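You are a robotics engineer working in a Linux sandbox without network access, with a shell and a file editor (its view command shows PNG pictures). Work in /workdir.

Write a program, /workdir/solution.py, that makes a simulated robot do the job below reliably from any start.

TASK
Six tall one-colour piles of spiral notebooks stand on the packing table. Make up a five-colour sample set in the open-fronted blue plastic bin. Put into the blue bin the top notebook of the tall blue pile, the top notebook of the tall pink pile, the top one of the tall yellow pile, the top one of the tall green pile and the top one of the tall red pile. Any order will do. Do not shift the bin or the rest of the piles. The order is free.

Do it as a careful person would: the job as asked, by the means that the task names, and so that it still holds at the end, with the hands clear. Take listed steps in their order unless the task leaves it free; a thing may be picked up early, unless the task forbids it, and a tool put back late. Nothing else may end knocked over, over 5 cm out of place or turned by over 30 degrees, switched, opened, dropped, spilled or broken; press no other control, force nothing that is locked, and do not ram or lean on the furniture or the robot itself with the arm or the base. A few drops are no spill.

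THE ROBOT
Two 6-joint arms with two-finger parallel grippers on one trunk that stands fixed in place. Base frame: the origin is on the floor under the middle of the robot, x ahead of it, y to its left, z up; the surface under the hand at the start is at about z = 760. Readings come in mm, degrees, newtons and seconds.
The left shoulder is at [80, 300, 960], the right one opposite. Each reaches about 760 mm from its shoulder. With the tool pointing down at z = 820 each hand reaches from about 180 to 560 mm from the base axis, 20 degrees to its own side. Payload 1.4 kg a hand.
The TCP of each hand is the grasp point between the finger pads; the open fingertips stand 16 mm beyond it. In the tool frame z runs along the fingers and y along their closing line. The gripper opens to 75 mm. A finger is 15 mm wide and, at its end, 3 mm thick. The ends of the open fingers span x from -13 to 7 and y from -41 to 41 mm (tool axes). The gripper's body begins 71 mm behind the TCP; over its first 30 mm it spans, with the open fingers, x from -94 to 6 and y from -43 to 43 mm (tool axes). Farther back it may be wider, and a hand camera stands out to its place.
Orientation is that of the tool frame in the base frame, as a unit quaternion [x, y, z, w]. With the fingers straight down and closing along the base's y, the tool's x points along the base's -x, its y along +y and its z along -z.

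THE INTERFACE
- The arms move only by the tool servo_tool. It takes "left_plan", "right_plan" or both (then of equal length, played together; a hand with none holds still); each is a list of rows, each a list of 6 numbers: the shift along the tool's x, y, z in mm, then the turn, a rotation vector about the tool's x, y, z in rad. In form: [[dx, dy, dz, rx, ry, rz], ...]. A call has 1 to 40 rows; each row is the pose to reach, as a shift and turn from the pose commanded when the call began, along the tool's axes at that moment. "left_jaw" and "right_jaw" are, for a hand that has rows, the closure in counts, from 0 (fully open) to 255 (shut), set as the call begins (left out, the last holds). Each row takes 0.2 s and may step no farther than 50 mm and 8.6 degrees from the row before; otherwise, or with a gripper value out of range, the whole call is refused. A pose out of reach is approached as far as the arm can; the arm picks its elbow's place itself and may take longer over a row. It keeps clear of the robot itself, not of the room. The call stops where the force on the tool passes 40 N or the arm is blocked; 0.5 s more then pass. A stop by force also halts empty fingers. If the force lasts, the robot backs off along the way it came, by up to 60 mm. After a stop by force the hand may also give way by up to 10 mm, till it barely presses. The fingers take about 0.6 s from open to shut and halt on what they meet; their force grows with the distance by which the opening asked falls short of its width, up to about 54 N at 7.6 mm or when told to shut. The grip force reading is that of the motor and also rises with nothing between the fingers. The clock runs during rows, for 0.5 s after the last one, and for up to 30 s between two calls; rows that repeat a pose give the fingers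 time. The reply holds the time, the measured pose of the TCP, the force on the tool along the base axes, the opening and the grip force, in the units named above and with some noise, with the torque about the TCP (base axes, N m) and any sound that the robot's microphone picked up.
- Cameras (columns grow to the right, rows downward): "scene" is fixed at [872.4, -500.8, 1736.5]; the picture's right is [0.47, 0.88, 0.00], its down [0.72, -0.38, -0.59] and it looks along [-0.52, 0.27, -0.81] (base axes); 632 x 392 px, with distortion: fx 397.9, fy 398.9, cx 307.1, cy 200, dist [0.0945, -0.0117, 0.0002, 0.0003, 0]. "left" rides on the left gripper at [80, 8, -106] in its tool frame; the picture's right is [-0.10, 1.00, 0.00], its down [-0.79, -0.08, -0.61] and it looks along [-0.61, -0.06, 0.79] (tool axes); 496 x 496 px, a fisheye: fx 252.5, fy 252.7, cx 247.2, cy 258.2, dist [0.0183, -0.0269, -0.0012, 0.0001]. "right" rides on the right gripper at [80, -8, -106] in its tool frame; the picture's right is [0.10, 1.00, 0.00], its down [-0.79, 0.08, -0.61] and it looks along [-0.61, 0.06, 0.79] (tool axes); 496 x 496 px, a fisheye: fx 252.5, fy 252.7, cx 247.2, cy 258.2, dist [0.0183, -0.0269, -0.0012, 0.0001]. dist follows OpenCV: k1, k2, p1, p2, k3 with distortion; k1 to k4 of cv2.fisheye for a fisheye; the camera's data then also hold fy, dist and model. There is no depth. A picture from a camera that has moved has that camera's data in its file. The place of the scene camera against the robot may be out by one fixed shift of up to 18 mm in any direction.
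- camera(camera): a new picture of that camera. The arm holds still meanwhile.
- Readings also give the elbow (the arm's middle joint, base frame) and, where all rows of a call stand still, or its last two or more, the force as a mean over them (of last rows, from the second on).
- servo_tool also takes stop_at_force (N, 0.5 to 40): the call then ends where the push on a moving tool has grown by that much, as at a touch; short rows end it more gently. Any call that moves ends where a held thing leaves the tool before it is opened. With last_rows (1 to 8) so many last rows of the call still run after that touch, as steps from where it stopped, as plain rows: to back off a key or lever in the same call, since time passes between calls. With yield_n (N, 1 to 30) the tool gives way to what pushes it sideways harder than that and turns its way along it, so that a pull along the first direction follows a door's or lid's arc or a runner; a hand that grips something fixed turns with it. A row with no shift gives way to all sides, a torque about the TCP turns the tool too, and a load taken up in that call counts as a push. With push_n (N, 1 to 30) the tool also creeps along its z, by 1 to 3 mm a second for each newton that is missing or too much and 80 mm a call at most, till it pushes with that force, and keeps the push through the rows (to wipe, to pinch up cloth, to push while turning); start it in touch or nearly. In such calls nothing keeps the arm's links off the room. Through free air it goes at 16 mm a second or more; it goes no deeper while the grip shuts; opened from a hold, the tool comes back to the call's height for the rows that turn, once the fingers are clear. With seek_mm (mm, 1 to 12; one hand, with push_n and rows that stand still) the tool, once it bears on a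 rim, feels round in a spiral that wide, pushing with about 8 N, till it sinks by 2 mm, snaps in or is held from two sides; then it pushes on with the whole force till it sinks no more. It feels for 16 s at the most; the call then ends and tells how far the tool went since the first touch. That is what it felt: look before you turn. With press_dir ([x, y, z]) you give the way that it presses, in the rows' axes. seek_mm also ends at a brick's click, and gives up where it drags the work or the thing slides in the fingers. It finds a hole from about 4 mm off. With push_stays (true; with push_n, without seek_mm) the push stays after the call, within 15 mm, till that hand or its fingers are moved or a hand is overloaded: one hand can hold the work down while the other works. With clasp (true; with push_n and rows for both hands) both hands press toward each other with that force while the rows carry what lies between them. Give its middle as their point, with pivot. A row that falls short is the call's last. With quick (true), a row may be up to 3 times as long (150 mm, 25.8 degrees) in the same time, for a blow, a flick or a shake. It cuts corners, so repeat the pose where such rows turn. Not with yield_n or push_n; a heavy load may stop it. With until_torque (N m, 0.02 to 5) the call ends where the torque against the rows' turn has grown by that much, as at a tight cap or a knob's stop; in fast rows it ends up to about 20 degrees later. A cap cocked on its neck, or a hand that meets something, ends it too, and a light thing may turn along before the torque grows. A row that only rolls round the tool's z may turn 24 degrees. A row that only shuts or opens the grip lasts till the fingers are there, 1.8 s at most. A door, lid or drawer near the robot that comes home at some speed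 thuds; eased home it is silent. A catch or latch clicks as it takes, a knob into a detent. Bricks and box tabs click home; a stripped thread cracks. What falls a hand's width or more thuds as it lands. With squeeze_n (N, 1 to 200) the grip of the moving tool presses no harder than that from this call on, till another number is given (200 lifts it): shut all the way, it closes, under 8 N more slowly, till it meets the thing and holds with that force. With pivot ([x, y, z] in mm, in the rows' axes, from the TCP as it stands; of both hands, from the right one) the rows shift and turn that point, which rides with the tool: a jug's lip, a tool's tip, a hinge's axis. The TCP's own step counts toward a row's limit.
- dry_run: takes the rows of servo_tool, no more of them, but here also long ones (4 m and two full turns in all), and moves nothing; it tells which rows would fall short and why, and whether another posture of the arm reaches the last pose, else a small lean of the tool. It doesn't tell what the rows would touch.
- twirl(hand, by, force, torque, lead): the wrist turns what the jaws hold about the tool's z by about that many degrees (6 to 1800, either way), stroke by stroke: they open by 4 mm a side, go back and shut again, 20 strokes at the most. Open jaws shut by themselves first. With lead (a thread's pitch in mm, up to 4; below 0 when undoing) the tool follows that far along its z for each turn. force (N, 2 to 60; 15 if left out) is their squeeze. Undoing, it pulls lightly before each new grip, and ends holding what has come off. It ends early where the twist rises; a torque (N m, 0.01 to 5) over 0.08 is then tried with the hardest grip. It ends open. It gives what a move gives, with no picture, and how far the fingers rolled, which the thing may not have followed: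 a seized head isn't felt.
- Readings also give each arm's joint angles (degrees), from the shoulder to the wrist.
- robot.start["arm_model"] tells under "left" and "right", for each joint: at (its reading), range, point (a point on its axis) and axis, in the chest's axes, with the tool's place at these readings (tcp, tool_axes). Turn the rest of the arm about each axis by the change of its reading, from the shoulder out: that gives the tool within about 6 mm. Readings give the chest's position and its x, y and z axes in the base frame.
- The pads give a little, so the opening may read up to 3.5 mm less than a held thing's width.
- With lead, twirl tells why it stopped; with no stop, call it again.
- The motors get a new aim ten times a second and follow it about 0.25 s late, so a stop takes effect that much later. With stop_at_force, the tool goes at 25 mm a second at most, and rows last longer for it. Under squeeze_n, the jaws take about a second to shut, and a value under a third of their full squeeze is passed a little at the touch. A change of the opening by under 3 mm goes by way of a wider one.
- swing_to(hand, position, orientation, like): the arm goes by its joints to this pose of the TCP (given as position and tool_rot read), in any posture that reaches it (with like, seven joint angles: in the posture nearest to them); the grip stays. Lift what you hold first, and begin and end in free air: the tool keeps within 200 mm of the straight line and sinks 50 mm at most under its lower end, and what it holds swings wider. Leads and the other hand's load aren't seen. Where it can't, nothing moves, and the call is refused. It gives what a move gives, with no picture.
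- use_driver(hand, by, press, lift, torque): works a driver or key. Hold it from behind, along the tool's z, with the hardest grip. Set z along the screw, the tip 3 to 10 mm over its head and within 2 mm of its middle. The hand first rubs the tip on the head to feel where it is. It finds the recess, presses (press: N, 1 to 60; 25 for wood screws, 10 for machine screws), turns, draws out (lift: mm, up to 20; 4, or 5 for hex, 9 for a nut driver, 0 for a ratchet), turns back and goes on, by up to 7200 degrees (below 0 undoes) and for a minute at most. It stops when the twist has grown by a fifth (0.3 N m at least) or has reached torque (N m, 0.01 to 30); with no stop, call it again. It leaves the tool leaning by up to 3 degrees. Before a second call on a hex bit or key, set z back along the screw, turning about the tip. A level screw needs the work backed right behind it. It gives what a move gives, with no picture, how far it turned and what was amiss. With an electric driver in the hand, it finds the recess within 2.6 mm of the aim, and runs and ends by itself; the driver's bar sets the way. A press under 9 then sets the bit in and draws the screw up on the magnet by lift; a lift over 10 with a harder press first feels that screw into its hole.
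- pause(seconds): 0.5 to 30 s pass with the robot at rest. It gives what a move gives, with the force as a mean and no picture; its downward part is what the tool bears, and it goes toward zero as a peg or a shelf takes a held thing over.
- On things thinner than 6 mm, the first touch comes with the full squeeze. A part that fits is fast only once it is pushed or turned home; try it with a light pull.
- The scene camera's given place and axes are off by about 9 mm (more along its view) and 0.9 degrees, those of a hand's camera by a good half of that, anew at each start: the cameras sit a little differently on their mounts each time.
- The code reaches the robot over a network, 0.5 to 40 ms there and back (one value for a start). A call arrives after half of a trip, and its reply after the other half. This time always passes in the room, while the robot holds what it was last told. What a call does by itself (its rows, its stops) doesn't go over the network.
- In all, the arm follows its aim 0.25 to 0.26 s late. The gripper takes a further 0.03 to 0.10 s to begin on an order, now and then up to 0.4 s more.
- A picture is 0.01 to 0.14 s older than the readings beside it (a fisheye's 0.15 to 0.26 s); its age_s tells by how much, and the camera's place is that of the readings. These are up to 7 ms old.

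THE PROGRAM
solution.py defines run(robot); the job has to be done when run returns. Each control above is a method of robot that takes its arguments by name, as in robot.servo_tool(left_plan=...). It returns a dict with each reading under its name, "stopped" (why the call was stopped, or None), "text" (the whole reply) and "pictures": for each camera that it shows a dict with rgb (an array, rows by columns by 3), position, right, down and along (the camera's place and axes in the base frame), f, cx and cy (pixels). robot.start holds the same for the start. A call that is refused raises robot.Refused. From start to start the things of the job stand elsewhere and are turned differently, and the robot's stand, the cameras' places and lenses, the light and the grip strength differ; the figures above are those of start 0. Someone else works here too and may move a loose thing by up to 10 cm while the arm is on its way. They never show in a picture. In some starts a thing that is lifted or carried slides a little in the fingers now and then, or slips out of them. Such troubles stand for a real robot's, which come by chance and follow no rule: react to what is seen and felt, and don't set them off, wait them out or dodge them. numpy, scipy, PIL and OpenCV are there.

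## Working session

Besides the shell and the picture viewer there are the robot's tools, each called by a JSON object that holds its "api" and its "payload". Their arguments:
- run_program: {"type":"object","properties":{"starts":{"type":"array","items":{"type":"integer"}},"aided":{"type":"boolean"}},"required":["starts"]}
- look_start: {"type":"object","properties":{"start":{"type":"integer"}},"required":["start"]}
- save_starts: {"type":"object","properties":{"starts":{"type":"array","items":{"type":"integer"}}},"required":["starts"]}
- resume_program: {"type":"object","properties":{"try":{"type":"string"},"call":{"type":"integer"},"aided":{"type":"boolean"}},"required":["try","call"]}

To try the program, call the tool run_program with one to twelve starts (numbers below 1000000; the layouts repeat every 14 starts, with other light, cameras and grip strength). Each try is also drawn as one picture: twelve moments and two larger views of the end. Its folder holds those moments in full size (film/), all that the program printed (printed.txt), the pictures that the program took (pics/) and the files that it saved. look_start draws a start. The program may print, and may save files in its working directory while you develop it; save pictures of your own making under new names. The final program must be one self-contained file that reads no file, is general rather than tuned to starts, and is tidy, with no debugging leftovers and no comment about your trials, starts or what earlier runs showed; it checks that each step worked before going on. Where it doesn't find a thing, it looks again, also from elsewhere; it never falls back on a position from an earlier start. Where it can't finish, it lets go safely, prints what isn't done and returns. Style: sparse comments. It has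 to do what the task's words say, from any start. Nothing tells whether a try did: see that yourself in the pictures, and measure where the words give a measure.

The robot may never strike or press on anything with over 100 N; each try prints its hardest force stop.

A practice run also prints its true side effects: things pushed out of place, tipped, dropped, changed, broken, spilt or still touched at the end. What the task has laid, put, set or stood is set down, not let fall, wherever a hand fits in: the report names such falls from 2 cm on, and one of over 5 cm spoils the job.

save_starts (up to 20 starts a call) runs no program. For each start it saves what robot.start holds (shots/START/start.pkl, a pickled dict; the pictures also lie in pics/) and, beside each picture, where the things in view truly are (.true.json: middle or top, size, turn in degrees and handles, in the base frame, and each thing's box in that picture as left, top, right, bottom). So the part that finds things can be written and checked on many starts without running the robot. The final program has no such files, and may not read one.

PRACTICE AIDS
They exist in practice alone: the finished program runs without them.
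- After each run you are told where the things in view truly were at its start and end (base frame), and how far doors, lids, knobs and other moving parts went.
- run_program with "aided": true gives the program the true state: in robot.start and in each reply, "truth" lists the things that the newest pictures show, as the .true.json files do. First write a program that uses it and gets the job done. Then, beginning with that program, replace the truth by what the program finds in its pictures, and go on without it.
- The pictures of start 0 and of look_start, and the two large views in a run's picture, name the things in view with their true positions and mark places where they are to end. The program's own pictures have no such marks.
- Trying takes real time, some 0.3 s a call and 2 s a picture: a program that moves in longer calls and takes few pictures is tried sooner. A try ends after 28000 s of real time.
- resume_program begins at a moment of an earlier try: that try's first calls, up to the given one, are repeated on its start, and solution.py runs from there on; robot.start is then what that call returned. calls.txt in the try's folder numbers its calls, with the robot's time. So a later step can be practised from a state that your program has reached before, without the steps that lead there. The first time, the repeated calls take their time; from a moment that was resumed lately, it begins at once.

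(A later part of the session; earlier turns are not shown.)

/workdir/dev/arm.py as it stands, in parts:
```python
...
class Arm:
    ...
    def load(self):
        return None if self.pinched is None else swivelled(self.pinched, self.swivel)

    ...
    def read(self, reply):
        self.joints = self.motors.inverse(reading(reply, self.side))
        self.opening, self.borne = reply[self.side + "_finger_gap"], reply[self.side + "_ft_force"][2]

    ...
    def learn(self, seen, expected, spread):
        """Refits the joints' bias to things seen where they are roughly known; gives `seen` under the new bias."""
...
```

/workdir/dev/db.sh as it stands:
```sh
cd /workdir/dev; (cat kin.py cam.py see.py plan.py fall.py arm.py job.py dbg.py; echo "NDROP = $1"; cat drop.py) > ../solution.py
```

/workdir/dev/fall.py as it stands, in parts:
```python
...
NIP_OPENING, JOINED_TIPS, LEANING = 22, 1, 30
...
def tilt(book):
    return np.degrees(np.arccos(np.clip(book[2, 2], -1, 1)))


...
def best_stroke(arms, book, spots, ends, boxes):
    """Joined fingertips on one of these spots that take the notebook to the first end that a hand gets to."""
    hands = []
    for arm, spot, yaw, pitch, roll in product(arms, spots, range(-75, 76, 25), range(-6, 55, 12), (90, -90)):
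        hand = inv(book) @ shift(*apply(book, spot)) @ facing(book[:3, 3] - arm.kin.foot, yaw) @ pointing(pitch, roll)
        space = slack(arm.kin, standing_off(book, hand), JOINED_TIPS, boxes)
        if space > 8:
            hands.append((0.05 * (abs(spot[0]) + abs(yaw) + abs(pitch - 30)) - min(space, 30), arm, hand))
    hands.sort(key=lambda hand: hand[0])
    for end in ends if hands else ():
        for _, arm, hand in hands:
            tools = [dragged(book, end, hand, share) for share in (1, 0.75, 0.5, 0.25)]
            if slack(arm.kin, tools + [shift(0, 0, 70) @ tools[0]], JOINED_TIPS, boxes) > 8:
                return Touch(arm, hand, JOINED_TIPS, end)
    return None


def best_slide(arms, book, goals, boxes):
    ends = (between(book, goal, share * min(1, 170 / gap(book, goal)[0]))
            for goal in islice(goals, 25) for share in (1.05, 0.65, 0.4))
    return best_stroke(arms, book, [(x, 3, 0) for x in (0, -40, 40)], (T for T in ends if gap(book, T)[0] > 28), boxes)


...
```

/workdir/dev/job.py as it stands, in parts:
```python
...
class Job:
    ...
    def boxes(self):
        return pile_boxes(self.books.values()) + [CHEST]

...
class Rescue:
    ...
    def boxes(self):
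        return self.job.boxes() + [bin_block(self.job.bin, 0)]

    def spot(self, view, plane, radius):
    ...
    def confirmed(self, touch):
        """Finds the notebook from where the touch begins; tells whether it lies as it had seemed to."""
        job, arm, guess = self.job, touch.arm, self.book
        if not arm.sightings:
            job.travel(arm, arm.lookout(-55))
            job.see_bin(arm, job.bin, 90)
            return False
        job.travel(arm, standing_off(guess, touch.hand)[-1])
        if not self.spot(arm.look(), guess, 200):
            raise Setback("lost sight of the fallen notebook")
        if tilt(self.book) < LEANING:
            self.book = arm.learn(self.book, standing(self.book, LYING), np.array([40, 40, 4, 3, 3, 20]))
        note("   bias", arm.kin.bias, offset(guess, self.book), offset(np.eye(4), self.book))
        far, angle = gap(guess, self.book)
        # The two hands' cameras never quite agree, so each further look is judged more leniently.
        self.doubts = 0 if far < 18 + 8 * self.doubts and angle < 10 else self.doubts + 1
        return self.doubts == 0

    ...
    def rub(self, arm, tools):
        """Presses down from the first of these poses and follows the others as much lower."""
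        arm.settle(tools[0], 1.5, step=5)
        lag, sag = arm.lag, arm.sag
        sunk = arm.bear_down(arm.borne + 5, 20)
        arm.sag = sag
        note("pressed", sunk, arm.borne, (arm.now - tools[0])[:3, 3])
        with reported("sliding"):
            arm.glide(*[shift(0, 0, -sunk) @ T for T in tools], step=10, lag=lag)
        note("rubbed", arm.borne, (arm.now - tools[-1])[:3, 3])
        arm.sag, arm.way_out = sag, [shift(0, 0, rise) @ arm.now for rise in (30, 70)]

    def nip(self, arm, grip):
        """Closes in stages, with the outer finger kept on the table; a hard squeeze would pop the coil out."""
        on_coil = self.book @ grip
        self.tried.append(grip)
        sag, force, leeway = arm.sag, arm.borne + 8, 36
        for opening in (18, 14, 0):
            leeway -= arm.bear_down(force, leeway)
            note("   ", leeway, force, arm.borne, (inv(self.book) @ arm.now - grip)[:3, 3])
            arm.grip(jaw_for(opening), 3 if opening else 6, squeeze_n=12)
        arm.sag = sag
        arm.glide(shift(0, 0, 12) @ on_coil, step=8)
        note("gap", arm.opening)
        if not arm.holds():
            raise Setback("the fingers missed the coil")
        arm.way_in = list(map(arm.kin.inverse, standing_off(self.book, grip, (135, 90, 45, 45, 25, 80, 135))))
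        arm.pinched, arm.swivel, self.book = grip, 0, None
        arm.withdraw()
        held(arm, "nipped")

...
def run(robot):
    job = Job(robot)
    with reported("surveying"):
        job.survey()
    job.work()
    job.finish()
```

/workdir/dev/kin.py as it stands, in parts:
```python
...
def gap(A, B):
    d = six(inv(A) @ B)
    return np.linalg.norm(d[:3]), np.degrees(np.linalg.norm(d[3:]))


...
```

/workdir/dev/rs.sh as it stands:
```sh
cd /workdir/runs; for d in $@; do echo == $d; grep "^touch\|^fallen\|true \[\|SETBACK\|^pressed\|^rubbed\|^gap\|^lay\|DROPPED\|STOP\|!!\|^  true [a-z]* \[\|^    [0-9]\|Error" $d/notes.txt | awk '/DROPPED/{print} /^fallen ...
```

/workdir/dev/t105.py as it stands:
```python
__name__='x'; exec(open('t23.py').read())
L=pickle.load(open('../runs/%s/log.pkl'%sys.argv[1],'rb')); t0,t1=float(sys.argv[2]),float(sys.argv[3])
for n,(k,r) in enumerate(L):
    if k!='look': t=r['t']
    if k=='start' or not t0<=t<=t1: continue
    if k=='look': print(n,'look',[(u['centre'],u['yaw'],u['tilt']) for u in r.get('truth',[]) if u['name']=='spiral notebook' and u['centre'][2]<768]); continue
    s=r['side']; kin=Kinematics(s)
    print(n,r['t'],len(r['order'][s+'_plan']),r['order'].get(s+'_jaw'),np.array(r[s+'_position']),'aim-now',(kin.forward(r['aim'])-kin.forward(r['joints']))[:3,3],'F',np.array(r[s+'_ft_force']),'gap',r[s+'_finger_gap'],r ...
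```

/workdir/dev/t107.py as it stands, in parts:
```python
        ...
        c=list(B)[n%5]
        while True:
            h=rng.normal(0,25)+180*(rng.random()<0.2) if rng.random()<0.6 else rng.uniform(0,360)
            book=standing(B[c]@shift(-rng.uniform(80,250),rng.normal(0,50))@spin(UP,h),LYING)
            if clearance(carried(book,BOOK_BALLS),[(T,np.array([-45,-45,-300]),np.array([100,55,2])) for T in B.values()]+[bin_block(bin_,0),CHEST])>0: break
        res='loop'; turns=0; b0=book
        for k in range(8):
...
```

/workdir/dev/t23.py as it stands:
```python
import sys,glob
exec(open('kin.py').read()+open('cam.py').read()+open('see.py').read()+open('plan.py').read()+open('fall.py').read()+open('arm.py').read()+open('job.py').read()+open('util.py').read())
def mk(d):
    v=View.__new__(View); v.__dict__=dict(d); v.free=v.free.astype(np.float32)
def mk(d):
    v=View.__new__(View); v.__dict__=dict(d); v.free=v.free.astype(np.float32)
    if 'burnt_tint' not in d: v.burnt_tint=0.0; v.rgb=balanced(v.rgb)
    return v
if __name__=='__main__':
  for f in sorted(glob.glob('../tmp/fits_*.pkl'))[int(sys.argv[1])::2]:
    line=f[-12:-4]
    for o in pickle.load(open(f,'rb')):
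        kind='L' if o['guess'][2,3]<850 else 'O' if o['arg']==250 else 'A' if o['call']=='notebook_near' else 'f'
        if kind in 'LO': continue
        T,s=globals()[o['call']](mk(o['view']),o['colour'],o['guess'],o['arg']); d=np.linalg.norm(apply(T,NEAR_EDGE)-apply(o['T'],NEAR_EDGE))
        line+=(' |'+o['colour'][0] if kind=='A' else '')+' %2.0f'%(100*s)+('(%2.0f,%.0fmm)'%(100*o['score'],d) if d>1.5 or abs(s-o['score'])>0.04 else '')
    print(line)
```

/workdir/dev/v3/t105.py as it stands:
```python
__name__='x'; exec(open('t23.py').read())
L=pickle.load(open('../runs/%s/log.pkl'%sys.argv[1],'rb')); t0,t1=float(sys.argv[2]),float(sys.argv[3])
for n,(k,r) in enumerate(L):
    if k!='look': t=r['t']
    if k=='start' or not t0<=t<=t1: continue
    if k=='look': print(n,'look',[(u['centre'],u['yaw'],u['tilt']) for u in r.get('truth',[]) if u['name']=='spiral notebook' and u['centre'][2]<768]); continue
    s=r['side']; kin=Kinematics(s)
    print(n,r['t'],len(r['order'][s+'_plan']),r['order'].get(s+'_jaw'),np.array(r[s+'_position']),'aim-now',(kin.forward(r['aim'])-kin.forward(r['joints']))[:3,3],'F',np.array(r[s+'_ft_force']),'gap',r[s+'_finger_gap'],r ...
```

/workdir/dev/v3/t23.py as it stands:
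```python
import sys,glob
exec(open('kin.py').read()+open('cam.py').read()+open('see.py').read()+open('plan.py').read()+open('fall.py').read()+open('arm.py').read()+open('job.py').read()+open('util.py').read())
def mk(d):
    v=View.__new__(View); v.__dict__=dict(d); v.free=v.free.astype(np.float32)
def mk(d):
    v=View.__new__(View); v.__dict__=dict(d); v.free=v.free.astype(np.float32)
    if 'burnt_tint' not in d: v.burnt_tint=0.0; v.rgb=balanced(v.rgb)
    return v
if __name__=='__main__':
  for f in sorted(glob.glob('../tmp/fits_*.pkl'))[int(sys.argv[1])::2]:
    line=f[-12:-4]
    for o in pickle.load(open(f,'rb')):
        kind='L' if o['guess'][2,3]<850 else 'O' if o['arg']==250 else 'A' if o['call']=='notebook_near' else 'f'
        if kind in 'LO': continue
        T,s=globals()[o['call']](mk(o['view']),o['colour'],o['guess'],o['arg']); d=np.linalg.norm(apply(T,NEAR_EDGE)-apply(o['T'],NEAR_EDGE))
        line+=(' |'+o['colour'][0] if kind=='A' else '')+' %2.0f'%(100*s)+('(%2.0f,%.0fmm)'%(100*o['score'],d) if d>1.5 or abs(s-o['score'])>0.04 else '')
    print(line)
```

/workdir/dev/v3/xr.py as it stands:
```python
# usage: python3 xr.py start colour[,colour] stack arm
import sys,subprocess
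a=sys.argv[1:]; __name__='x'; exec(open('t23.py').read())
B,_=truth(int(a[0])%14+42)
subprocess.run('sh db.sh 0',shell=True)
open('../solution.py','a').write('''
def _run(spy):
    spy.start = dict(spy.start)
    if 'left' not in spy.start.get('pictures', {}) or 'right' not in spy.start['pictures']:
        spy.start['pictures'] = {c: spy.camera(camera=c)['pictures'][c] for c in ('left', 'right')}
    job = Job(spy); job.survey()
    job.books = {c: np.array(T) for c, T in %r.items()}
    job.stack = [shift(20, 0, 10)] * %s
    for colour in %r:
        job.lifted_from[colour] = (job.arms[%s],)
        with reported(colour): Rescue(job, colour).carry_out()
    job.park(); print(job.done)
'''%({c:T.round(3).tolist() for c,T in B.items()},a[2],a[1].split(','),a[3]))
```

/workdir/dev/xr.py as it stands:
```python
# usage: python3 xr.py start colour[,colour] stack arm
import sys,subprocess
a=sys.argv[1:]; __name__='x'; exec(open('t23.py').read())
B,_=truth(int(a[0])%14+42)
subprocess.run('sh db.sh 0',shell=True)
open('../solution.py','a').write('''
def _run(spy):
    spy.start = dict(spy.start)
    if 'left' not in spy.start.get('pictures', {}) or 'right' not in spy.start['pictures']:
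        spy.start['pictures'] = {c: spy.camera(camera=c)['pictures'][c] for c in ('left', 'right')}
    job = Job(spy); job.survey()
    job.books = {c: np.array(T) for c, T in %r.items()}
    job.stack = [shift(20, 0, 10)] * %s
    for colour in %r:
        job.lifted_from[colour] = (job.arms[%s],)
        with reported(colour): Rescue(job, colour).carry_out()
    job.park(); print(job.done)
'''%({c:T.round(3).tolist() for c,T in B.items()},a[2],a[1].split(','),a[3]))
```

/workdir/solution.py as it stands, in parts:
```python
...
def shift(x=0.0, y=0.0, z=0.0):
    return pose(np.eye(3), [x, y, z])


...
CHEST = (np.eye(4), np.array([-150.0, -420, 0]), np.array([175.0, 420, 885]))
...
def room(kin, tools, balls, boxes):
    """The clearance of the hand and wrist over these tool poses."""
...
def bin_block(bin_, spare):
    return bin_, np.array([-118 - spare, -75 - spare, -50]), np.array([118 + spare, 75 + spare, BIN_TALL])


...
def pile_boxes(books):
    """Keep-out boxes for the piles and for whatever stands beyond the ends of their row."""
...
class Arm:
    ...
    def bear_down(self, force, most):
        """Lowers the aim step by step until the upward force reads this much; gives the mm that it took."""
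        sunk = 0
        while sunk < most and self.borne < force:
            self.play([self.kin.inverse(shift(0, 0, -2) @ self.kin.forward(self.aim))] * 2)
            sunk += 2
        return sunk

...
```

```bash
cd /workdir/dev; python3 - <<'E'
s=open('fall.py').read()
s=s.replace('''    hands = []
    for arm, spot, yaw, pitch, roll in product(arms, spots, range(-75, 76, 25), range(-6, 55, 12), (90, -90)):
''','''    hands, slants = [], product((0, 18, 30, 38, 46, 54), (90, -90, 40, -40, 0))
    for arm, spot, yaw, (pitch, roll) in product(arms, spots, range(-60, 61, 20), slants):
''')
s=s.replace('''            hands.append((0.05 * (abs(spot[0]) + abs(yaw) + abs(pitch - 30)) - min(space, 30), arm, hand))''',
'''            awkward = np.linalg.norm(spot) + abs(yaw) + abs(pitch - 30) - 2 * abs(roll)
            hands.append((0.05 * awkward - min(space, 25), arm, hand))''')
s=s.replace('''    return best_stroke(arms, book, [(x, 3, 0) for x in (0, -40, 40)], (T for T in ends if gap(book, T)[0] > 28), boxes)''',
'''    spots = [(0, 3, 0), *product((-38, 38), (-16, 22), [0])]
    return best_stroke(arms, book, spots, (T for T in ends if gap(book, T)[0] > 28), boxes)''')
open('fall.py','w').write(s)
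for f in ('t107.py','t114.py'):
    s=open(f).read()
    s=s.replace("        while True:\n","        for _ in range(200):\n").replace("        res='loop';","        else: continue\n        res='loop';")
    open(f,'w').write(s)
E
(timeout 400 python3 t114.py 0 15 > ../tmp/a0 & timeout 400 python3 t114.py 1 15 > ../tmp/a1; wait); cat ../tmp/a0 ../tmp/a1
```

```text
42 19s 2  0 0 2t 2 1 0 0 0 1 1 0 1 1 1 1
44 13s 2  0 0 0 1 1 0 0 1 2 0 1 0 0 1 2
47 30s 3  2 no0(p 626,142,-18 x-144) no0(y 626,164,-8 x-139) 1 2 2 no0(p 641,137,151 x-129) 2 1 1 2 2 2 1 1
49 6s 2  0 1 0 1 0 0 1 1 0
51 31s 5  1 1 1 1 1 0 1 1 1 2 1 2 3 1 1
54 31s 2  2 1 1 1 0 1 2 2 1 0 2 2 1 1 1
{'0': 22, '2': 18, '1': 40, 'no0': 3, '3': 1}
43 3s 1  0 0 0 0 0 0 1 0 0 0 0 0 0 1 0
45 36s 4  2 2 2 1 1 1 2 2 0 1 2 2 3 1 1
48 20s 2  0 1 1 1 1 0 1 1 1 2 1 1 1 1 2
50 21s 2  1 1 1 0 1 0 1 2 1 2 1 0 1 1 2
52 35s 5  1 1 1 1 2 0 1 1 2 3t 0 1 1 1 2
55 14s 2  0 0 1 2 1 1 0 2 1 0 1 1 0 1 0
{'0': 27, '1': 44, '2': 17, '3': 2}
```

```bash
cd /workdir/dev; python3 - <<'E'
s=open('job.py').read()
s=s.replace('''        if tilt(self.book) < LEANING:
            self.book = arm.learn(''','''        if tilt(self.book) < 7:
            self.book = arm.learn(''')
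open('job.py','w').write(s)
E
python3 xr.py 159 pink,blue 2 0
```

```text
(no output)
```

{"api": "resume_program", "payload": {"try": "026_start159", "call": 145, "aided": true}}

```text
start 159: the program ran to its end; ended at 566 s after 88 calls; force stops 0; side effects: blue notebook was dropped, not set down; pink notebook was dropped, not set down; red notebook was dropped, not set down; spiral notebook was let fall 21 cm into its place; spiral notebook was let fall 20 cm into its place; spiral notebook was let fall 21 cm into its place; picture: runs/048_start159/film.png
truly, at the start (base frame, mm): spiral notebook middle [765.0, -25.0, 906.0], turned 90.0 degrees; parts bin middle [434.0, 160.0, 822.0], turned -89.0 degrees; spiral notebook middle [770.0, 78.0, 906.0], turned 90.0 degrees; spiral notebook middle [765.0, 192.0, 896.0], turned 90.0 degrees; spiral notebook middle [769.0, 422.0, 924.0], turned 90.0 degrees; spiral notebook middle [764.0, 312.0, 916.0], turned 90.0 degrees; far ear of the mailer box flap middle [622.0, -249.0, 826.0], turned to 0.0 degrees (shut 95.0, open 0.0); mailer box flap middle [731.0, -245.0, 826.0], turned to 0.1 degrees (shut 100.0, open 0.0); exercise book middle [738.0, -357.0, 832.0], turned -70.0 degrees; wrapped exercise book pack middle [746.0, -332.0, 854.0], turned -68.0 degrees; notebook cover middle [764.0, 317.0, 919.0], turned to -0.0 degrees (shut 0.0, open 185.0); mailer box lid middle [746.0, -401.0, 826.0], turned to -0.0 degrees (shut 0.0, open 170.0); mailer box middle [746.0, -398.0, 792.0], turned 95.0 degrees; notebook cover middle [765.0, 196.0, 900.0], turned to -0.0 degrees (shut 0.0, open 185.0); notebook cover middle [782.0, 323.0, 900.0], turned to -0.0 degrees (shut 0.0,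 open 185.0); spiral notebook middle [782.0, 328.0, 896.0], turned -90.0 degrees
truly, at the end (base frame, mm): spiral notebook middle [662.0, 114.0, 765.0], turned 91.0 degrees; parts bin middle [434.0, 160.0, 822.0], turned -89.0 degrees; spiral notebook middle [651.0, 161.0, 772.0], turned 87.0 degrees; spiral notebook middle [630.0, 429.0, 765.0], turned 103.0 degrees; notebook cover middle [629.0, 434.0, 761.0], turned to -0.0 degrees (shut 0.0, open 185.0); notebook cover middle [478.0, 186.0, 783.0], turned to -0.0 degrees (shut 0.0, open 185.0); far ear of the mailer box flap middle [622.0, -249.0, 826.0], turned to 0.0 degrees (shut 95.0, open 0.0); notebook cover middle [478.0, 176.0, 773.0], turned to -0.0 degrees (shut 0.0, open 185.0)
truly, parts that move: far ear of the mailer box flap turns from 95 (shut) to 0 (open) degrees: 0 at the start, 0 to 0 on the way, 0 at the end; mailer box flap turns from 100 (shut) to 0 (open) degrees: 0.1 at the start, 0.1 to 0.1 on the way, 0.1 at the end; notebook cover turns from 0 (shut) to 185 (open) degrees: -0 at the start, -0 to -0 on the way, -0 at the end; mailer box lid turns from 0 (shut) to 170 (open) degrees: -0 at the start, -0 to -0 on the way, -0 at the end; notebook cover turns from 0 (shut) to 185 (open) degrees: -0 at the start, -0 to -0 on the way, -0 at the end; notebook cover turns from 0 (shut) to 185 (open) degrees: -0 at the start, -0 to -0 on the way, -0 at the end; notebook cover turns from 0 (shut) to 185 (open) degrees: -0 at the start, -0 to -0 on the way, -0 at the end; notebook cover turns from 0 (shut) to 185 (open) degrees: -0 at the start, -0 to -0 on the way, -0 at the end
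pink: no hand gets at the fallen notebook
pink: no hand gets at the fallen notebook
pink: no hand gets at the fallen notebook
pink: no hand gets at the fallen notebook
pink: lost sight of the fallen notebook
pink: no hand gets at the fallen notebook
blue: the notebook is nowhere to be seen on the table
[]
```

```bash
cd /workdir/dev; N=110 sh rs.sh $(ls ../runs | tail -1)
```

```text
== 048_start159
fallen -1 0.89 (([656.9, 162.8, 780.1]), -4, 10)
 true [([662.0, 114.0, 765.0], 91.0, 179), ([651.0, 160.0, 772.0], 86.0, 170), ([630.0, 429.0, 765.0], 103.0, 179)]
touch None
SETBACK pink no hand gets at the fallen notebook
fallen 1 0.00 False
fallen 1 0.00 False
fallen 1 0.00 False
fallen 1 0.00 False
fallen 1 0.39 (([717. , 211.3, 747.2]), 140, 23)
fallen 1 0.00 False
fallen -1 0.90 (([656.6, 161.4, 784.6]), -4, 11)
touch None
SETBACK pink no hand gets at the fallen notebook
fallen -1 0.87 (([656.9, 165.6, 778.2]), -3, 9)
touch None
SETBACK pink no hand gets at the fallen notebook
fallen -1 0.90 (([654.7, 167.7, 774.8]), -3, 8)
touch None
SETBACK pink no hand gets at the fallen notebook
fallen -1 0.91 (([651.9, 170. , 771.2]), -3, 7)
touch ('left', 1, ([ 0.5, -0.5, -0.7]), ([ -8.1, 110.2, 0. , 0. , 0. , 0. ]))
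touch ('left', 1, ([ 0.5, -0.5, -0.7]), ([-13.6, 178. , 0. , 0. , 0. , 0. ]))
fallen -1 0.84 (([655.3, 181.2, 761.6]), -1, 7)
pressed 20 2.80 [ 1.8 -1.6 -9.5]
rubbed 2.50 [ -3.3 -1.7 -21.3]
touch ('left', 1, ([ 0.4, 0.2, -0.9]), ([ -7.7, 101.1, 0. , 0. , 0. , 0. ]))
fallen 1 0.00 False
 true [([662.0, 114.0, 765.0], 91.0, 179), ([651.0, 161.0, 772.0], 87.0, 170), ([630.0, 429.0, 765.0], 103.0, 179)]
SETBACK pink lost sight of the fallen notebook
fallen -1 0.90 (([654.5, 183.6, 770.5]), -2, 10)
touch None
SETBACK pink no hand gets at the fallen notebook
fallen 1 0.00 False
fallen 1 0.00 False
fallen 1 0.00 False
fallen 1 0.00 False
fallen 1 0.00 False
fallen 1 0.00 False
fallen 1 0.00 False
fallen 1 0.00 False
fallen 1 0.00 False
fallen 1 0.00 False
fallen 1 0.00 False
SETBACK blue the notebook is nowhere to be seen on the table
```

```bash
cd /workdir/dev; python3 - <<'E'
import pickle,subprocess
L=pickle.load(open('../runs/048_start159/log.pkl','rb'))
ts=[r['t'] for k,r in L if k=='move' and r['left_finger_gap']<3]
print(subprocess.run(['python3','t105.py','048_start159',str(ts[0]-6),str(ts[-1]+1)],capture_output=True,text=True).stdout)
import cv2,numpy as np
n=[i for i,(k,r) in enumerate(L) if k=='move' and r['left_finger_gap']<3][0]
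P=[r['pictures']['left']['rgb'] for k,r in L[:n] if k=='look' and 'left' in r['pictures']][-3:]
cv2.imwrite('../tmp/m.png',np.hstack(P)[:,:,::-1])
E
```

```text
38 404.9 2 None [682.7 160.3 876.4] aim-now [ 2.7 -0.1 -5.2] F [-5.1  0.3  0.2] gap 21.8 0.1 
39 look [([662.0, 114.0, 765.0], 91.0, 179), ([630.0, 429.0, 765.0], 103.0, 179)]
40 407.2 4 None [683.  153.6 833. ] aim-now [ -1.   -1.9 -12.1] F [-1.3  1.7  1.7] gap 21.8 0.0 
41 408.2 2 None [682.  154.  829.7] aim-now [ -1.4  -0.1 -12.5] F [0.3 0.2 2.3] gap 21.8 0.1 
42 look [([662.0, 114.0, 765.0], 91.0, 179), ([630.0, 429.0, 765.0], 103.0, 179)]
43 410.6 4 252 [680.6 149.3 807.5] aim-now [ 0.1 -2.3 -7.3] F [-5.3  0.6  1.5] gap 0.0 46.1 
44 411.5 2 None [680.1 148.5 804.6] aim-now [-0.7 -1.4 -3.9] F [2.9 0.5 1.3] gap 0.0 46.1 
45 412.4 2 None [679.2 148.4 803.1] aim-now [ 0.2 -1.3 -4.4] F [3.4 0.3 0.6] gap 0.0 46.2 
46 413.4 2 None [679.6 148.3 803.3] aim-now [-0.2 -1.2 -6.6] F [2.5 0.5 1.5] gap 0.0 45.8 
47 414.3 2 None [680.  148.2 803.4] aim-now [-0.5 -1.1 -8.7] F [0.6 0.1 1.4] gap 0.0 45.9 
48 415.3 2 None [681.2 147.7 804.1] aim-now [ -1.7  -0.6 -11.4] F [0.  1.  1.4] gap 0.0 46.1 
49 416.2 2 None [681.4 147.7 803.5] aim-now [ -1.9  -0.6 -12.9] F [-1.6  1.   1.5] gap 0.0 45.9 
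50 417.1 2 None [681.  146.9 801.4] aim-now [ -1.4   0.2 -12.8] F [-3.3  0.9  1.1] gap 0.0 46.0 
51 418.1 2 None [680.9 146.9 798.8] aim-now [ -1.3   0.2 -12.2] F [-2.   0.2  1.3] gap 0.0 45.8 
52 419.0 2 None [681.  146.9 797. ] aim-now [ -1.4   0.2 -12.4] F [-2.9  1.3  1.9] gap 0.0 45.4 
53 420.0 2 None [680.9 146.1 794.8] aim-now [ -1.2   1.  -12.2] F [-3.7  0.3  1.2] gap 0.0 45.9 
54 420.9 2 None [681.9 146.1 794.7] aim-now [ -2.2   1.  -14.2] F [-4.7  0.8  2.8] gap 0.0 46.4 
55 425.4 20 None [680.7 318.4 781.3] aim-now [ 1.5  2.7 -7.2] F [-8.2 -3.3  2.5] gap 0.0 45.7 
56 428.4 7 None [676.1 317.8 848.6] aim-now [ 5.4  3.1 11.6] F [ 1.6 -1.  -1.8] gap 0.0 45.5 
```

View /workdir/tmp/m.png

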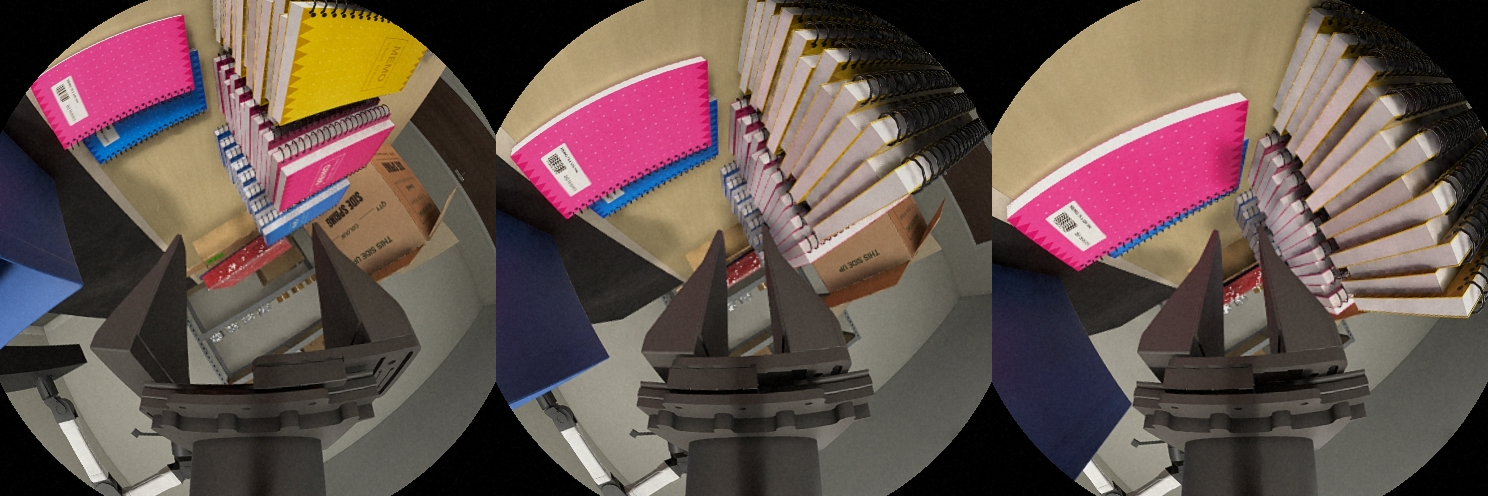

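```bash
cd /workdir/dev; python3 - <<'E'
s=open('job.py').read()
s=s.replace("arm.bear_down(arm.borne + 5, 20)","arm.bear_down(arm.borne + 5, 34)").replace("arm.borne + 8, 36","arm.borne + 8, 46")
s=s.replace('''        return self.job.boxes() + [bin_block(self.job.bin, 0)]
''','''        """A pile that has given up its overhanging notebook leaves a little more room."""
        piles = [T @ shift(12 * (colour in self.job.done)) for colour, T in self.job.books.items()]
        return pile_boxes(piles) + [CHEST, bin_block(self.job.bin, 0)]
''')
open('job.py','w').write(s)
E
sh db.sh 1; python3 -c "import ast;ast.parse(open('../solution.py').read())"
```

```text
(no output)
```

{"api": "run_program", "payload": {"starts": [3,5,6,7,10,13], "aided": true}}

```text
start 3: the program ran to its end; ended at 327 s after 216 calls; force stops 0; side effects: none; picture: runs/049_start3/film.png
truly, at the start (base frame, mm): spiral notebook middle [715.0, -75.0, 906.0], turned 90.0 degrees; parts bin middle [399.0, 61.0, 822.0], turned -113.0 degrees; spiral notebook middle [720.0, 28.0, 906.0], turned 90.0 degrees; spiral notebook middle [715.0, 142.0, 896.0], turned 90.0 degrees; spiral notebook middle [719.0, 372.0, 924.0], turned 90.0 degrees; spiral notebook middle [714.0, 262.0, 916.0], turned 90.0 degrees; far ear of the mailer box flap middle [572.0, -299.0, 826.0], turned to 0.0 degrees (shut 95.0, open 0.0); mailer box flap middle [681.0, -295.0, 826.0], turned to 0.1 degrees (shut 100.0, open 0.0); wrapped exercise book pack middle [696.0, -382.0, 854.0], turned -68.0 degrees; exercise book middle [688.0, -407.0, 832.0], turned -70.0 degrees; notebook cover middle [714.0, 267.0, 919.0], turned to -0.0 degrees (shut 0.0, open 185.0); notebook cover middle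 [719.0, 376.0, 928.0], turned to -0.0 degrees (shut 0.0, open 185.0); spiral notebook middle [732.0, 278.0, 896.0], turned -90.0 degrees; notebook cover middle [732.0, 273.0, 900.0], turned to -0.0 degrees (shut 0.0, open 185.0); stiff spiral notebook middle [733.0, 277.0, 878.0], turned -88.0 degrees; mailer box lid middle [696.0, -451.0, 826.0], turned to -0.0 degrees (shut 0.0, open 170.0)
truly, at the end (base frame, mm): spiral notebook middle [445.0, 58.0, 769.0], turned 61.0 degrees; parts bin middle [399.0, 61.0, 822.0], turned -113.0 degrees; spiral notebook middle [449.0, 66.0, 779.0], turned 63.0 degrees; spiral notebook middle [429.0, 15.0, 784.0], turned 68.0 degrees; spiral notebook middle [454.0, 70.0, 800.0], turned 67.0 degrees; spiral notebook middle [352.0, 44.0, 799.0], turned 73.0 degrees; far ear of the mailer box flap middle [572.0, -299.0, 826.0], turned to 0.0 degrees (shut 95.0, open 0.0); wrapped exercise book pack middle [696.0, -382.0, 854.0], turned -68.0 degrees; exercise book middle [688.0, -407.0, 832.0], turned -70.0 degrees; mailer box lid middle [696.0, -451.0, 826.0], turned to -0.0 degrees (shut 0.0, open 170.0); binding coil middle [689.0, 658.0, 886.0], turned -176.0 degrees; notebook cover middle [744.0, 373.0, 918.0], turned to -0.0 degrees (shut 0.0, open 185.0); notebook cover middle [744.0, 380.0, 909.0], turned to -0.0 degrees (shut 0.0, open 185.0); spiral notebook middle [744.0, 385.0, 905.0], turned -94.0 degrees; spiral notebook middle [743.0, 368.0, 913.0], turned 86.0 degrees; stiff spiral notebook middle [743.0, 369.0, 896.0], turned 88.0 degrees
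truly, parts that move: far ear of the mailer box flap turns from 95 (shut) to 0 (open) degrees: 0 at the start, 0 to 0 on the way, 0 at the end; mailer box flap turns from 100 (shut) to 0 (open) degrees: 0.1 at the start, 0.1 to 0.1 on the way, 0.1 at the end; notebook cover turns from 0 (shut) to 185 (open) degrees: -0 at the start, -0 to -0 on the way, -0 at the end; notebook cover turns from 0 (shut) to 185 (open) degrees: -0 at the start, -0 to -0 on the way, -0 at the end; notebook cover turns from 0 (shut) to 185 (open) degrees: -0 at the start, -0 to -0 on the way, -0 at the end; mailer box lid turns from 0 (shut) to 170 (open) degrees: -0 at the start, -0 to -0 on the way, -0 at the end; notebook cover turns from 0 (shut) to 185 (open) degrees: -0 at the start, -0 to -0 on the way, -0 at the end; notebook cover turns from 0 (shut) to 185 (open) degrees: -0 at the start, -0 to -0 on the way, -0 at the end
green: practice drop
green: the notebook does not show in the bin
green: the notebook is no longer on its pile
All five notebooks lie in the bin.

start 5: the program ran to its end; ended at 443 s after 303 calls; force stops 0; side effects: none; picture: runs/049_start5/film.png
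truly, at the start (base frame, mm): spiral notebook middle [765.0, -25.0, 906.0], turned 90.0 degrees; parts bin middle [434.0, 160.0, 822.0], turned -89.0 degrees; spiral notebook middle [770.0, 78.0, 906.0], turned 90.0 degrees; spiral notebook middle [765.0, 192.0, 896.0], turned 90.0 degrees; spiral notebook middle [769.0, 422.0, 924.0], turned 90.0 degrees; spiral notebook middle [764.0, 312.0, 916.0], turned 90.0 degrees; far ear of the mailer box flap middle [622.0, -249.0, 826.0], turned to 0.0 degrees (shut 95.0, open 0.0); mailer box flap middle [731.0, -245.0, 826.0], turned to 0.1 degrees (shut 100.0, open 0.0); exercise book middle [738.0, -357.0, 832.0], turned -70.0 degrees; wrapped exercise book pack middle [746.0, -332.0, 854.0], turned -68.0 degrees; notebook cover middle [764.0, 317.0, 919.0], turned to -0.0 degrees (shut 0.0, open 185.0); mailer box lid middle [746.0, -401.0, 826.0], turned to -0.0 degrees (shut 0.0, open 170.0); mailer box middle [746.0, -398.0, 792.0], turned 95.0 degrees; notebook cover middle [765.0, 196.0, 900.0], turned to -0.0 degrees (shut 0.0, open 185.0); notebook cover middle [782.0, 323.0, 900.0], turned to -0.0 degrees (shut 0.0, open 185.0); spiral notebook middle [782.0, 328.0, 896.0], turned -90.0 degrees
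truly, at the end (base frame, mm): parts bin middle [417.0, 156.0, 822.0], turned -88.0 degrees; spiral notebook middle [461.0, 177.0, 779.0], turned 86.0 degrees; spiral notebook middle [447.0, 172.0, 789.0], turned 86.0 degrees; spiral notebook middle [460.0, 177.0, 799.0], turned 93.0 degrees; spiral notebook middle [415.0, 117.0, 796.0], turned 92.0 degrees; notebook cover middle [460.0, 182.0, 802.0], turned to -0.0 degrees (shut 0.0, open 185.0); notebook cover middle [447.0, 177.0, 792.0], turned to -0.0 degrees (shut 0.0, open 185.0); notebook cover middle [461.0, 182.0, 782.0], turned to -0.0 degrees (shut 0.0, open 185.0); far ear of the mailer box flap middle [622.0, -249.0, 826.0], turned to 0.0 degrees (shut 95.0, open 0.0); notebook cover middle [415.0, 123.0, 796.0], turned to -0.0 degrees (shut 0.0, open 185.0)
truly, parts that move: far ear of the mailer box flap turns from 95 (shut) to 0 (open) degrees: 0 at the start, 0 to 0 on the way, 0 at the end; mailer box flap turns from 100 (shut) to 0 (open) degrees: 0.1 at the start, 0.1 to 0.1 on the way, 0.1 at the end; notebook cover turns from 0 (shut) to 185 (open) degrees: -0 at the start, -0 to -0 on the way, -0 at the end; mailer box lid turns from 0 (shut) to 170 (open) degrees: -0 at the start, -0 to -0 on the way, -0 at the end; notebook cover turns from 0 (shut) to 185 (open) degrees: -0 at the start, -0 to -0 on the way, -0 at the end; notebook cover turns from 0 (shut) to 185 (open) degrees: -0 at the start, -0 to -0 on the way, -0 at the end; notebook cover turns from 0 (shut) to 185 (open) degrees: -0 at the start, -0 to -0 on the way, -0 at the end; notebook cover turns from 0 (shut) to 185 (open) degrees: -0 at the start, -0 to 3.2 on the way, 3.2 at the end
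green: practice drop
green: the notebook does not show in the bin
green: the notebook is no longer on its pile
All five notebooks lie in the bin.

start 6: the program ran to its end; ended at 360 s after 215 calls; force stops 0; side effects: none; picture: runs/049_start6/film.png
truly, at the start (base frame, mm): spiral notebook middle [715.0, -75.0, 906.0], turned 90.0 degrees; parts bin middle [418.0, 184.0, 822.0], turned -33.0 degrees; spiral notebook middle [720.0, 28.0, 906.0], turned 90.0 degrees; spiral notebook middle [715.0, 142.0, 896.0], turned 90.0 degrees; spiral notebook middle [719.0, 372.0, 924.0], turned 90.0 degrees; spiral notebook middle [714.0, 262.0, 916.0], turned 90.0 degrees; far ear of the mailer box flap middle [572.0, -299.0, 826.0], turned to 0.0 degrees (shut 95.0, open 0.0); mailer box flap middle [681.0, -295.0, 826.0], turned to 0.1 degrees (shut 100.0, open 0.0); wrapped exercise book pack middle [696.0, -382.0, 854.0], turned -68.0 degrees; exercise book middle [688.0, -407.0, 832.0], turned -70.0 degrees; notebook cover middle [714.0, 267.0, 919.0], turned to -0.0 degrees (shut 0.0, open 185.0); notebook cover middle [719.0, 376.0, 928.0], turned to -0.0 degrees (shut 0.0, open 185.0); spiral notebook middle [732.0, 278.0, 896.0], turned -90.0 degrees; stiff spiral notebook middle [733.0, 277.0, 878.0], turned -88.0 degrees; stiff spiral notebook middle [736.0, 277.0, 861.0], turned -90.0 degrees; stiff spiral notebook middle [735.0, 261.0, 887.0], turned 91.0 degrees
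truly, at the end (base frame, mm): spiral notebook middle [446.0, 160.0, 793.0], turned 147.0 degrees; parts bin middle [418.0, 184.0, 822.0], turned -33.0 degrees; spiral notebook middle [433.0, 222.0, 779.0], turned 143.0 degrees; spiral notebook middle [421.0, 237.0, 798.0], turned 146.0 degrees; spiral notebook middle [427.0, 231.0, 789.0], turned 142.0 degrees; notebook cover middle [416.0, 240.0, 802.0], turned to -0.0 degrees (shut 0.0, open 185.0); notebook cover middle [423.0, 234.0, 792.0], turned to -0.0 degrees (shut 0.0, open 185.0); notebook cover middle [429.0, 226.0, 783.0], turned to -0.0 degrees (shut 0.0, open 185.0); far ear of the mailer box flap middle [572.0, -299.0, 826.0], turned to 0.0 degrees (shut 95.0, open 0.0); wrapped exercise book pack middle [696.0, -382.0, 854.0], turned -68.0 degrees; exercise book middle [688.0, -407.0, 832.0], turned -70.0 degrees; mailer box lid middle [696.0, -451.0, 826.0], turned to -0.0 degrees (shut 0.0, open 170.0); notebook cover middle [744.0, 373.0, 918.0], turned to -0.0 degrees (shut 0.0, open 185.0); binding coil middle [689.0, 658.0, 886.0], turned -176.0 degrees; spiral notebook middle [744.0, 385.0, 905.0], turned -94.0 degrees; spiral notebook middle [743.0, 368.0, 913.0], turned 86.0 degrees
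truly, parts that move: far ear of the mailer box flap turns from 95 (shut) to 0 (open) degrees: 0 at the start, 0 to 0 on the way, 0 at the end; mailer box flap turns from 100 (shut) to 0 (open) degrees: 0.1 at the start, 0.1 to 0.1 on the way, 0.1 at the end; notebook cover turns from 0 (shut) to 185 (open) degrees: -0 at the start, -0 to -0 on the way, -0 at the end; notebook cover turns from 0 (shut) to 185 (open) degrees: -0 at the start, -0 to -0 on the way, -0 at the end; mailer box lid turns from 0 (shut) to 170 (open) degrees: -0 at the start, -0 to -0 on the way, -0 at the end; notebook cover turns from 0 (shut) to 185 (open) degrees: -0 at the start, -0 to -0 on the way, -0 at the end; notebook cover turns from 0 (shut) to 185 (open) degrees: -0 at the start, -0 to -0 on the way, -0 at the end; near ear of the mailer box flap turns from 95 (shut) to 0 (open) degrees: 0 at the start, 0 to 0 on the way, 0 at the end
blue: practice drop
blue: the notebook does not show in the bin
blue: the notebook is no longer on its pile
All five notebooks lie in the bin.

start 7: the program ran to its end; ended at 1186 s after 288 calls; force stops 0; side effects: green notebook was dropped, not set down; spiral notebook was let fall 12 cm into its place; picture: runs/049_start7/film.png
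truly, at the start (base frame, mm): spiral notebook middle [715.0, -25.0, 906.0], turned 90.0 degrees; parts bin middle [457.0, 362.0, 822.0], turned 100.0 degrees; spiral notebook middle [720.0, 78.0, 906.0], turned 90.0 degrees; spiral notebook middle [715.0, 192.0, 896.0], turned 90.0 degrees; spiral notebook middle [719.0, 422.0, 924.0], turned 90.0 degrees; spiral notebook middle [714.0, 312.0, 916.0], turned 90.0 degrees; far ear of the mailer box flap middle [572.0, -249.0, 826.0], turned to 0.0 degrees (shut 95.0, open 0.0); mailer box flap middle [681.0, -245.0, 826.0], turned to 0.1 degrees (shut 100.0, open 0.0); exercise book middle [688.0, -357.0, 832.0], turned -70.0 degrees; wrapped exercise book pack middle [696.0, -332.0, 854.0], turned -68.0 degrees; notebook cover middle [714.0, 317.0, 919.0], turned to -0.0 degrees (shut 0.0, open 185.0); mailer box lid middle [696.0, -401.0, 826.0], turned to -0.0 degrees (shut 0.0, open 170.0); mailer box middle [696.0, -398.0, 792.0], turned 95.0 degrees; notebook cover middle [715.0, 196.0, 900.0], turned to -0.0 degrees (shut 0.0, open 185.0); notebook cover middle [732.0, 323.0, 900.0], turned to -0.0 degrees (shut 0.0, open 185.0); spiral notebook middle [732.0, 328.0, 896.0], turned -90.0 degrees
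truly, at the end (base frame, mm): spiral notebook middle [500.0, 377.0, 769.0], turned 96.0 degrees; parts bin middle [457.0, 362.0, 822.0], turned 100.0 degrees; spiral notebook middle [499.0, 386.0, 779.0], turned 95.0 degrees; spiral notebook middle [496.0, 385.0, 790.0], turned 92.0 degrees; spiral notebook middle [720.0, 424.0, 924.0], turned 87.0 degrees; spiral notebook middle [610.0, 381.0, 847.0], turned -48.0 degrees; notebook cover middle [496.0, 390.0, 793.0], turned to -0.0 degrees (shut 0.0, open 185.0); notebook cover middle [498.0, 391.0, 783.0], turned to -0.0 degrees (shut 0.0, open 185.0); notebook cover middle [500.0, 382.0, 773.0], turned to -0.0 degrees (shut 0.0, open 185.0); notebook cover middle [614.0, 377.0, 844.0], turned to -0.0 degrees (shut 0.0, open 185.0); far ear of the mailer box flap middle [572.0, -249.0, 826.0], turned to 0.0 degrees (shut 95.0, open 0.0); notebook cover middle [720.0, 429.0, 928.0], turned to -0.0 degrees (shut 0.0, open 185.0); exercise book middle [688.0, -357.0, 832.0], turned -70.0 degrees; notebook cover middle [744.0, 424.0, 917.0], turned to -0.0 degrees (shut 0.0, open 185.0); mailer box lid middle [696.0, -401.0, 826.0], turned to -0.0 degrees (shut 0.0, open 170.0); spiral notebook middle [743.0, 419.0, 913.0], turned 85.0 degrees
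truly, parts that move: far ear of the mailer box flap turns from 95 (shut) to 0 (open) degrees: 0 at the start, 0 to 0 on the way, 0 at the end; mailer box flap turns from 100 (shut) to 0 (open) degrees: 0.1 at the start, 0.1 to 0.1 on the way, 0.1 at the end; notebook cover turns from 0 (shut) to 185 (open) degrees: -0 at the start, -0 to -0 on the way, -0 at the end; mailer box lid turns from 0 (shut) to 170 (open) degrees: -0 at the start, -0 to -0 on the way, -0 at the end; notebook cover turns from 0 (shut) to 185 (open) degrees: -0 at the start, -0 to -0 on the way, -0 at the end; notebook cover turns from 0 (shut) to 185 (open) degrees: -0 at the start, -0 to -0 on the way, -0 at the end; notebook cover turns from 0 (shut) to 185 (open) degrees: -0 at the start, -0 to -0 on the way, -0 at the end; notebook cover turns from 0 (shut) to 185 (open) degrees: -0 at the start, -0 to -0 on the way, -0 at the end
green: practice drop
green: the notebook does not show in the bin
red: no arm reaches both the notebook and the bin
green: the notebook is no longer on its pile
red: no arm reaches both the notebook and the bin
red: no arm reaches both the notebook and the bin
green: lost sight of the fallen notebook
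green: lost sight of the fallen notebook
green: lost sight of the fallen notebook
green: lost sight of the fallen notebook
green: lost sight of the fallen notebook
green: lost sight of the fallen notebook
Not seen in the bin: green, red

start 10: the program ran to its end; ended at 599 s after 264 calls; force stops 0; side effects: none; picture: runs/049_start10/film.png
truly, at the start (base frame, mm): spiral notebook middle [417.0, -523.0, 906.0], turned 45.0 degrees; parts bin middle [344.0, -140.0, 822.0], turned 109.0 degrees; spiral notebook middle [494.0, -454.0, 906.0], turned 45.0 degrees; spiral notebook middle [570.0, -370.0, 896.0], turned 45.0 degrees; spiral notebook middle [736.0, -210.0, 924.0], turned 45.0 degrees; spiral notebook middle [654.0, -284.0, 916.0], turned 45.0 degrees; far ear of the mailer box flap middle [158.0, -581.0, 826.0], turned to 0.0 degrees (shut 95.0, open 0.0); mailer box flap middle [238.0, -655.0, 826.0], turned to 0.1 degrees (shut 100.0, open 0.0); wrapped exercise book pack middle [187.0, -727.0, 854.0], turned -113.0 degrees; exercise book middle [163.0, -739.0, 832.0], turned -115.0 degrees; mailer box lid middle [138.0, -776.0, 826.0], turned to -0.0 degrees (shut 0.0, open 170.0); near ear of the mailer box flap middle [325.0, -719.0, 826.0], turned to 0.0 degrees (shut 95.0, open 0.0); mailer box middle [140.0, -774.0, 792.0], turned 50.0 degrees; notebook cover middle [420.0, -520.0, 910.0], turned to -0.0 degrees (shut 0.0, open 185.0); spiral notebook middle [432.0, -547.0, 895.0], turned 55.0 degrees; stiff spiral notebook middle [435.0, -545.0, 878.0], turned 55.0 degrees
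truly, at the end (base frame, mm): parts bin middle [344.0, -140.0, 822.0], turned 109.0 degrees; spiral notebook middle [570.0, -370.0, 896.0], turned 45.0 degrees; spiral notebook middle [386.0, -129.0, 789.0], turned 114.0 degrees; spiral notebook middle [364.0, -150.0, 800.0], turned 110.0 degrees; notebook cover middle [434.0, -543.0, 900.0], turned to -0.0 degrees (shut 0.0, open 185.0); spiral notebook middle [431.0, -547.0, 896.0], turned 55.0 degrees; notebook cover middle [441.0, -537.0, 891.0], turned to -0.0 degrees (shut 0.0, open 185.0); spiral notebook middle [443.0, -533.0, 887.0], turned -123.0 degrees; stiff spiral notebook middle [435.0, -545.0, 878.0], turned 55.0 degrees; stiff spiral notebook middle [446.0, -532.0, 870.0], turned -124.0 degrees; stiff spiral notebook middle [438.0, -545.0, 861.0], turned 55.0 degrees; spiral notebook middle [513.0, -469.0, 896.0], turned 50.0 degrees; notebook cover middle [516.0, -465.0, 900.0], turned to -0.0 degrees (shut 0.0, open 185.0); stiff spiral notebook middle [449.0, -532.0, 852.0], turned -125.0 degrees; notebook cover middle [518.0, -459.0, 891.0], turned to -0.0 degrees (shut 0.0, open 185.0); stiff spiral notebook middle [514.0, -468.0, 878.0], turned 51.0 degrees
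truly, parts that move: far ear of the mailer box flap turns from 95 (shut) to 0 (open) degrees: 0 at the start, 0 to 0 on the way, 0 at the end; mailer box flap turns from 100 (shut) to 0 (open) degrees: 0.1 at the start, 0.1 to 0.1 on the way, 0.1 at the end; mailer box lid turns from 0 (shut) to 170 (open) degrees: -0 at the start, -0 to -0 on the way, -0 at the end; near ear of the mailer box flap turns from 95 (shut) to 0 (open) degrees: 0 at the start, 0 to 0 on the way, 0 at the end; notebook cover turns from 0 (shut) to 185 (open) degrees: -0 at the start, -0 to 3.7 on the way, 3.7 at the end; notebook cover turns from 0 (shut) to 185 (open) degrees: -0 at the start, -0 to -0 on the way, -0 at the end; notebook cover turns from 0 (shut) to 185 (open) degrees: -0 at the start, -0 to -0 on the way, -0 at the end; notebook cover turns from 0 (shut) to 185 (open) degrees: -0 at the start, -0 to -0 on the way, -0 at the end
yellow: the notebook shows in a new place each time
green: practice drop
green: the notebook does not show in the bin
yellow: lost sight of the notebook
green: the notebook is no longer on its pile
yellow: lost sight of the notebook
Not seen in the bin: yellow

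start 13: the program ran to its end; ended at 394 s after 265 calls; force stops 0; side effects: none; picture: runs/049_start13/film.png
truly, at the start (base frame, mm): spiral notebook middle [488.0, -594.0, 906.0], turned 45.0 degrees; parts bin middle [530.0, -47.0, 822.0], turned -133.0 degrees; spiral notebook middle [564.0, -525.0, 906.0], turned 45.0 degrees; spiral notebook middle [641.0, -441.0, 896.0], turned 45.0 degrees; spiral notebook middle [806.0, -281.0, 924.0], turned 45.0 degrees; spiral notebook middle [725.0, -355.0, 916.0], turned 45.0 degrees; far ear of the mailer box flap middle [228.0, -652.0, 826.0], turned to 0.0 degrees (shut 95.0, open 0.0); mailer box flap middle [309.0, -725.0, 826.0], turned to 0.1 degrees (shut 100.0, open 0.0); wrapped exercise book pack middle [257.0, -798.0, 854.0], turned -113.0 degrees; exercise book middle [234.0, -810.0, 832.0], turned -115.0 degrees; mailer box lid middle [209.0, -847.0, 826.0], turned to -0.0 degrees (shut 0.0, open 170.0); mailer box middle [211.0, -844.0, 792.0], turned 50.0 degrees; notebook cover middle [491.0, -591.0, 910.0], turned to -0.0 degrees (shut 0.0, open 185.0); spiral notebook middle [502.0, -618.0, 895.0], turned 55.0 degrees; stiff spiral notebook middle [505.0, -616.0, 878.0], turned 55.0 degrees; notebook cover middle [505.0, -614.0, 900.0], turned to -0.0 degrees (shut 0.0, open 185.0)
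truly, at the end (base frame, mm): parts bin middle [530.0, -47.0, 822.0], turned -133.0 degrees; spiral notebook middle [555.0, -86.0, 790.0], turned 56.0 degrees; spiral notebook middle [564.0, -40.0, 804.0], turned -133.0 degrees; spiral notebook middle [565.0, -73.0, 798.0], turned 54.0 degrees; notebook cover middle [505.0, -614.0, 900.0], turned to -0.0 degrees (shut 0.0, open 185.0); spiral notebook middle [502.0, -618.0, 896.0], turned 55.0 degrees; notebook cover middle [511.0, -608.0, 891.0], turned to -0.0 degrees (shut 0.0, open 185.0); spiral notebook middle [514.0, -604.0, 887.0], turned -123.0 degrees; stiff spiral notebook middle [505.0, -616.0, 878.0], turned 55.0 degrees; stiff spiral notebook middle [516.0, -603.0, 870.0], turned -124.0 degrees; spiral notebook middle [583.0, -539.0, 896.0], turned 50.0 degrees; notebook cover middle [586.0, -536.0, 900.0], turned to -0.0 degrees (shut 0.0, open 185.0); stiff spiral notebook middle [508.0, -616.0, 861.0], turned 55.0 degrees; notebook cover middle [589.0, -529.0, 891.0], turned to -0.0 degrees (shut 0.0, open 185.0); stiff spiral notebook middle [519.0, -603.0, 852.0], turned -125.0 degrees; spiral notebook middle [592.0, -526.0, 888.0], turned -130.0 degrees
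truly, parts that move: far ear of the mailer box flap turns from 95 (shut) to 0 (open) degrees: 0 at the start, 0 to 0 on the way, 0 at the end; mailer box flap turns from 100 (shut) to 0 (open) degrees: 0.1 at the start, 0.1 to 0.1 on the way, 0.1 at the end; mailer box lid turns from 0 (shut) to 170 (open) degrees: -0 at the start, -0 to -0 on the way, -0 at the end; notebook cover turns from 0 (shut) to 185 (open) degrees: -0 at the start, -0 to -0 on the way, -0 at the end; notebook cover turns from 0 (shut) to 185 (open) degrees: -0 at the start, -0 to -0 on the way, -0 at the end; notebook cover turns from 0 (shut) to 185 (open) degrees: -0 at the start, -0 to -0 on the way, -0 at the end; notebook cover turns from 0 (shut) to 185 (open) degrees: -0 at the start, -0 to -0 on the way, -0 at the end; notebook cover turns from 0 (shut) to 185 (open) degrees: -0 at the start, -0 to -0 on the way, -0 at the end
red: practice drop
red: the notebook does not show in the bin
red: the notebook is no longer on its pile
All five notebooks lie in the bin.
```

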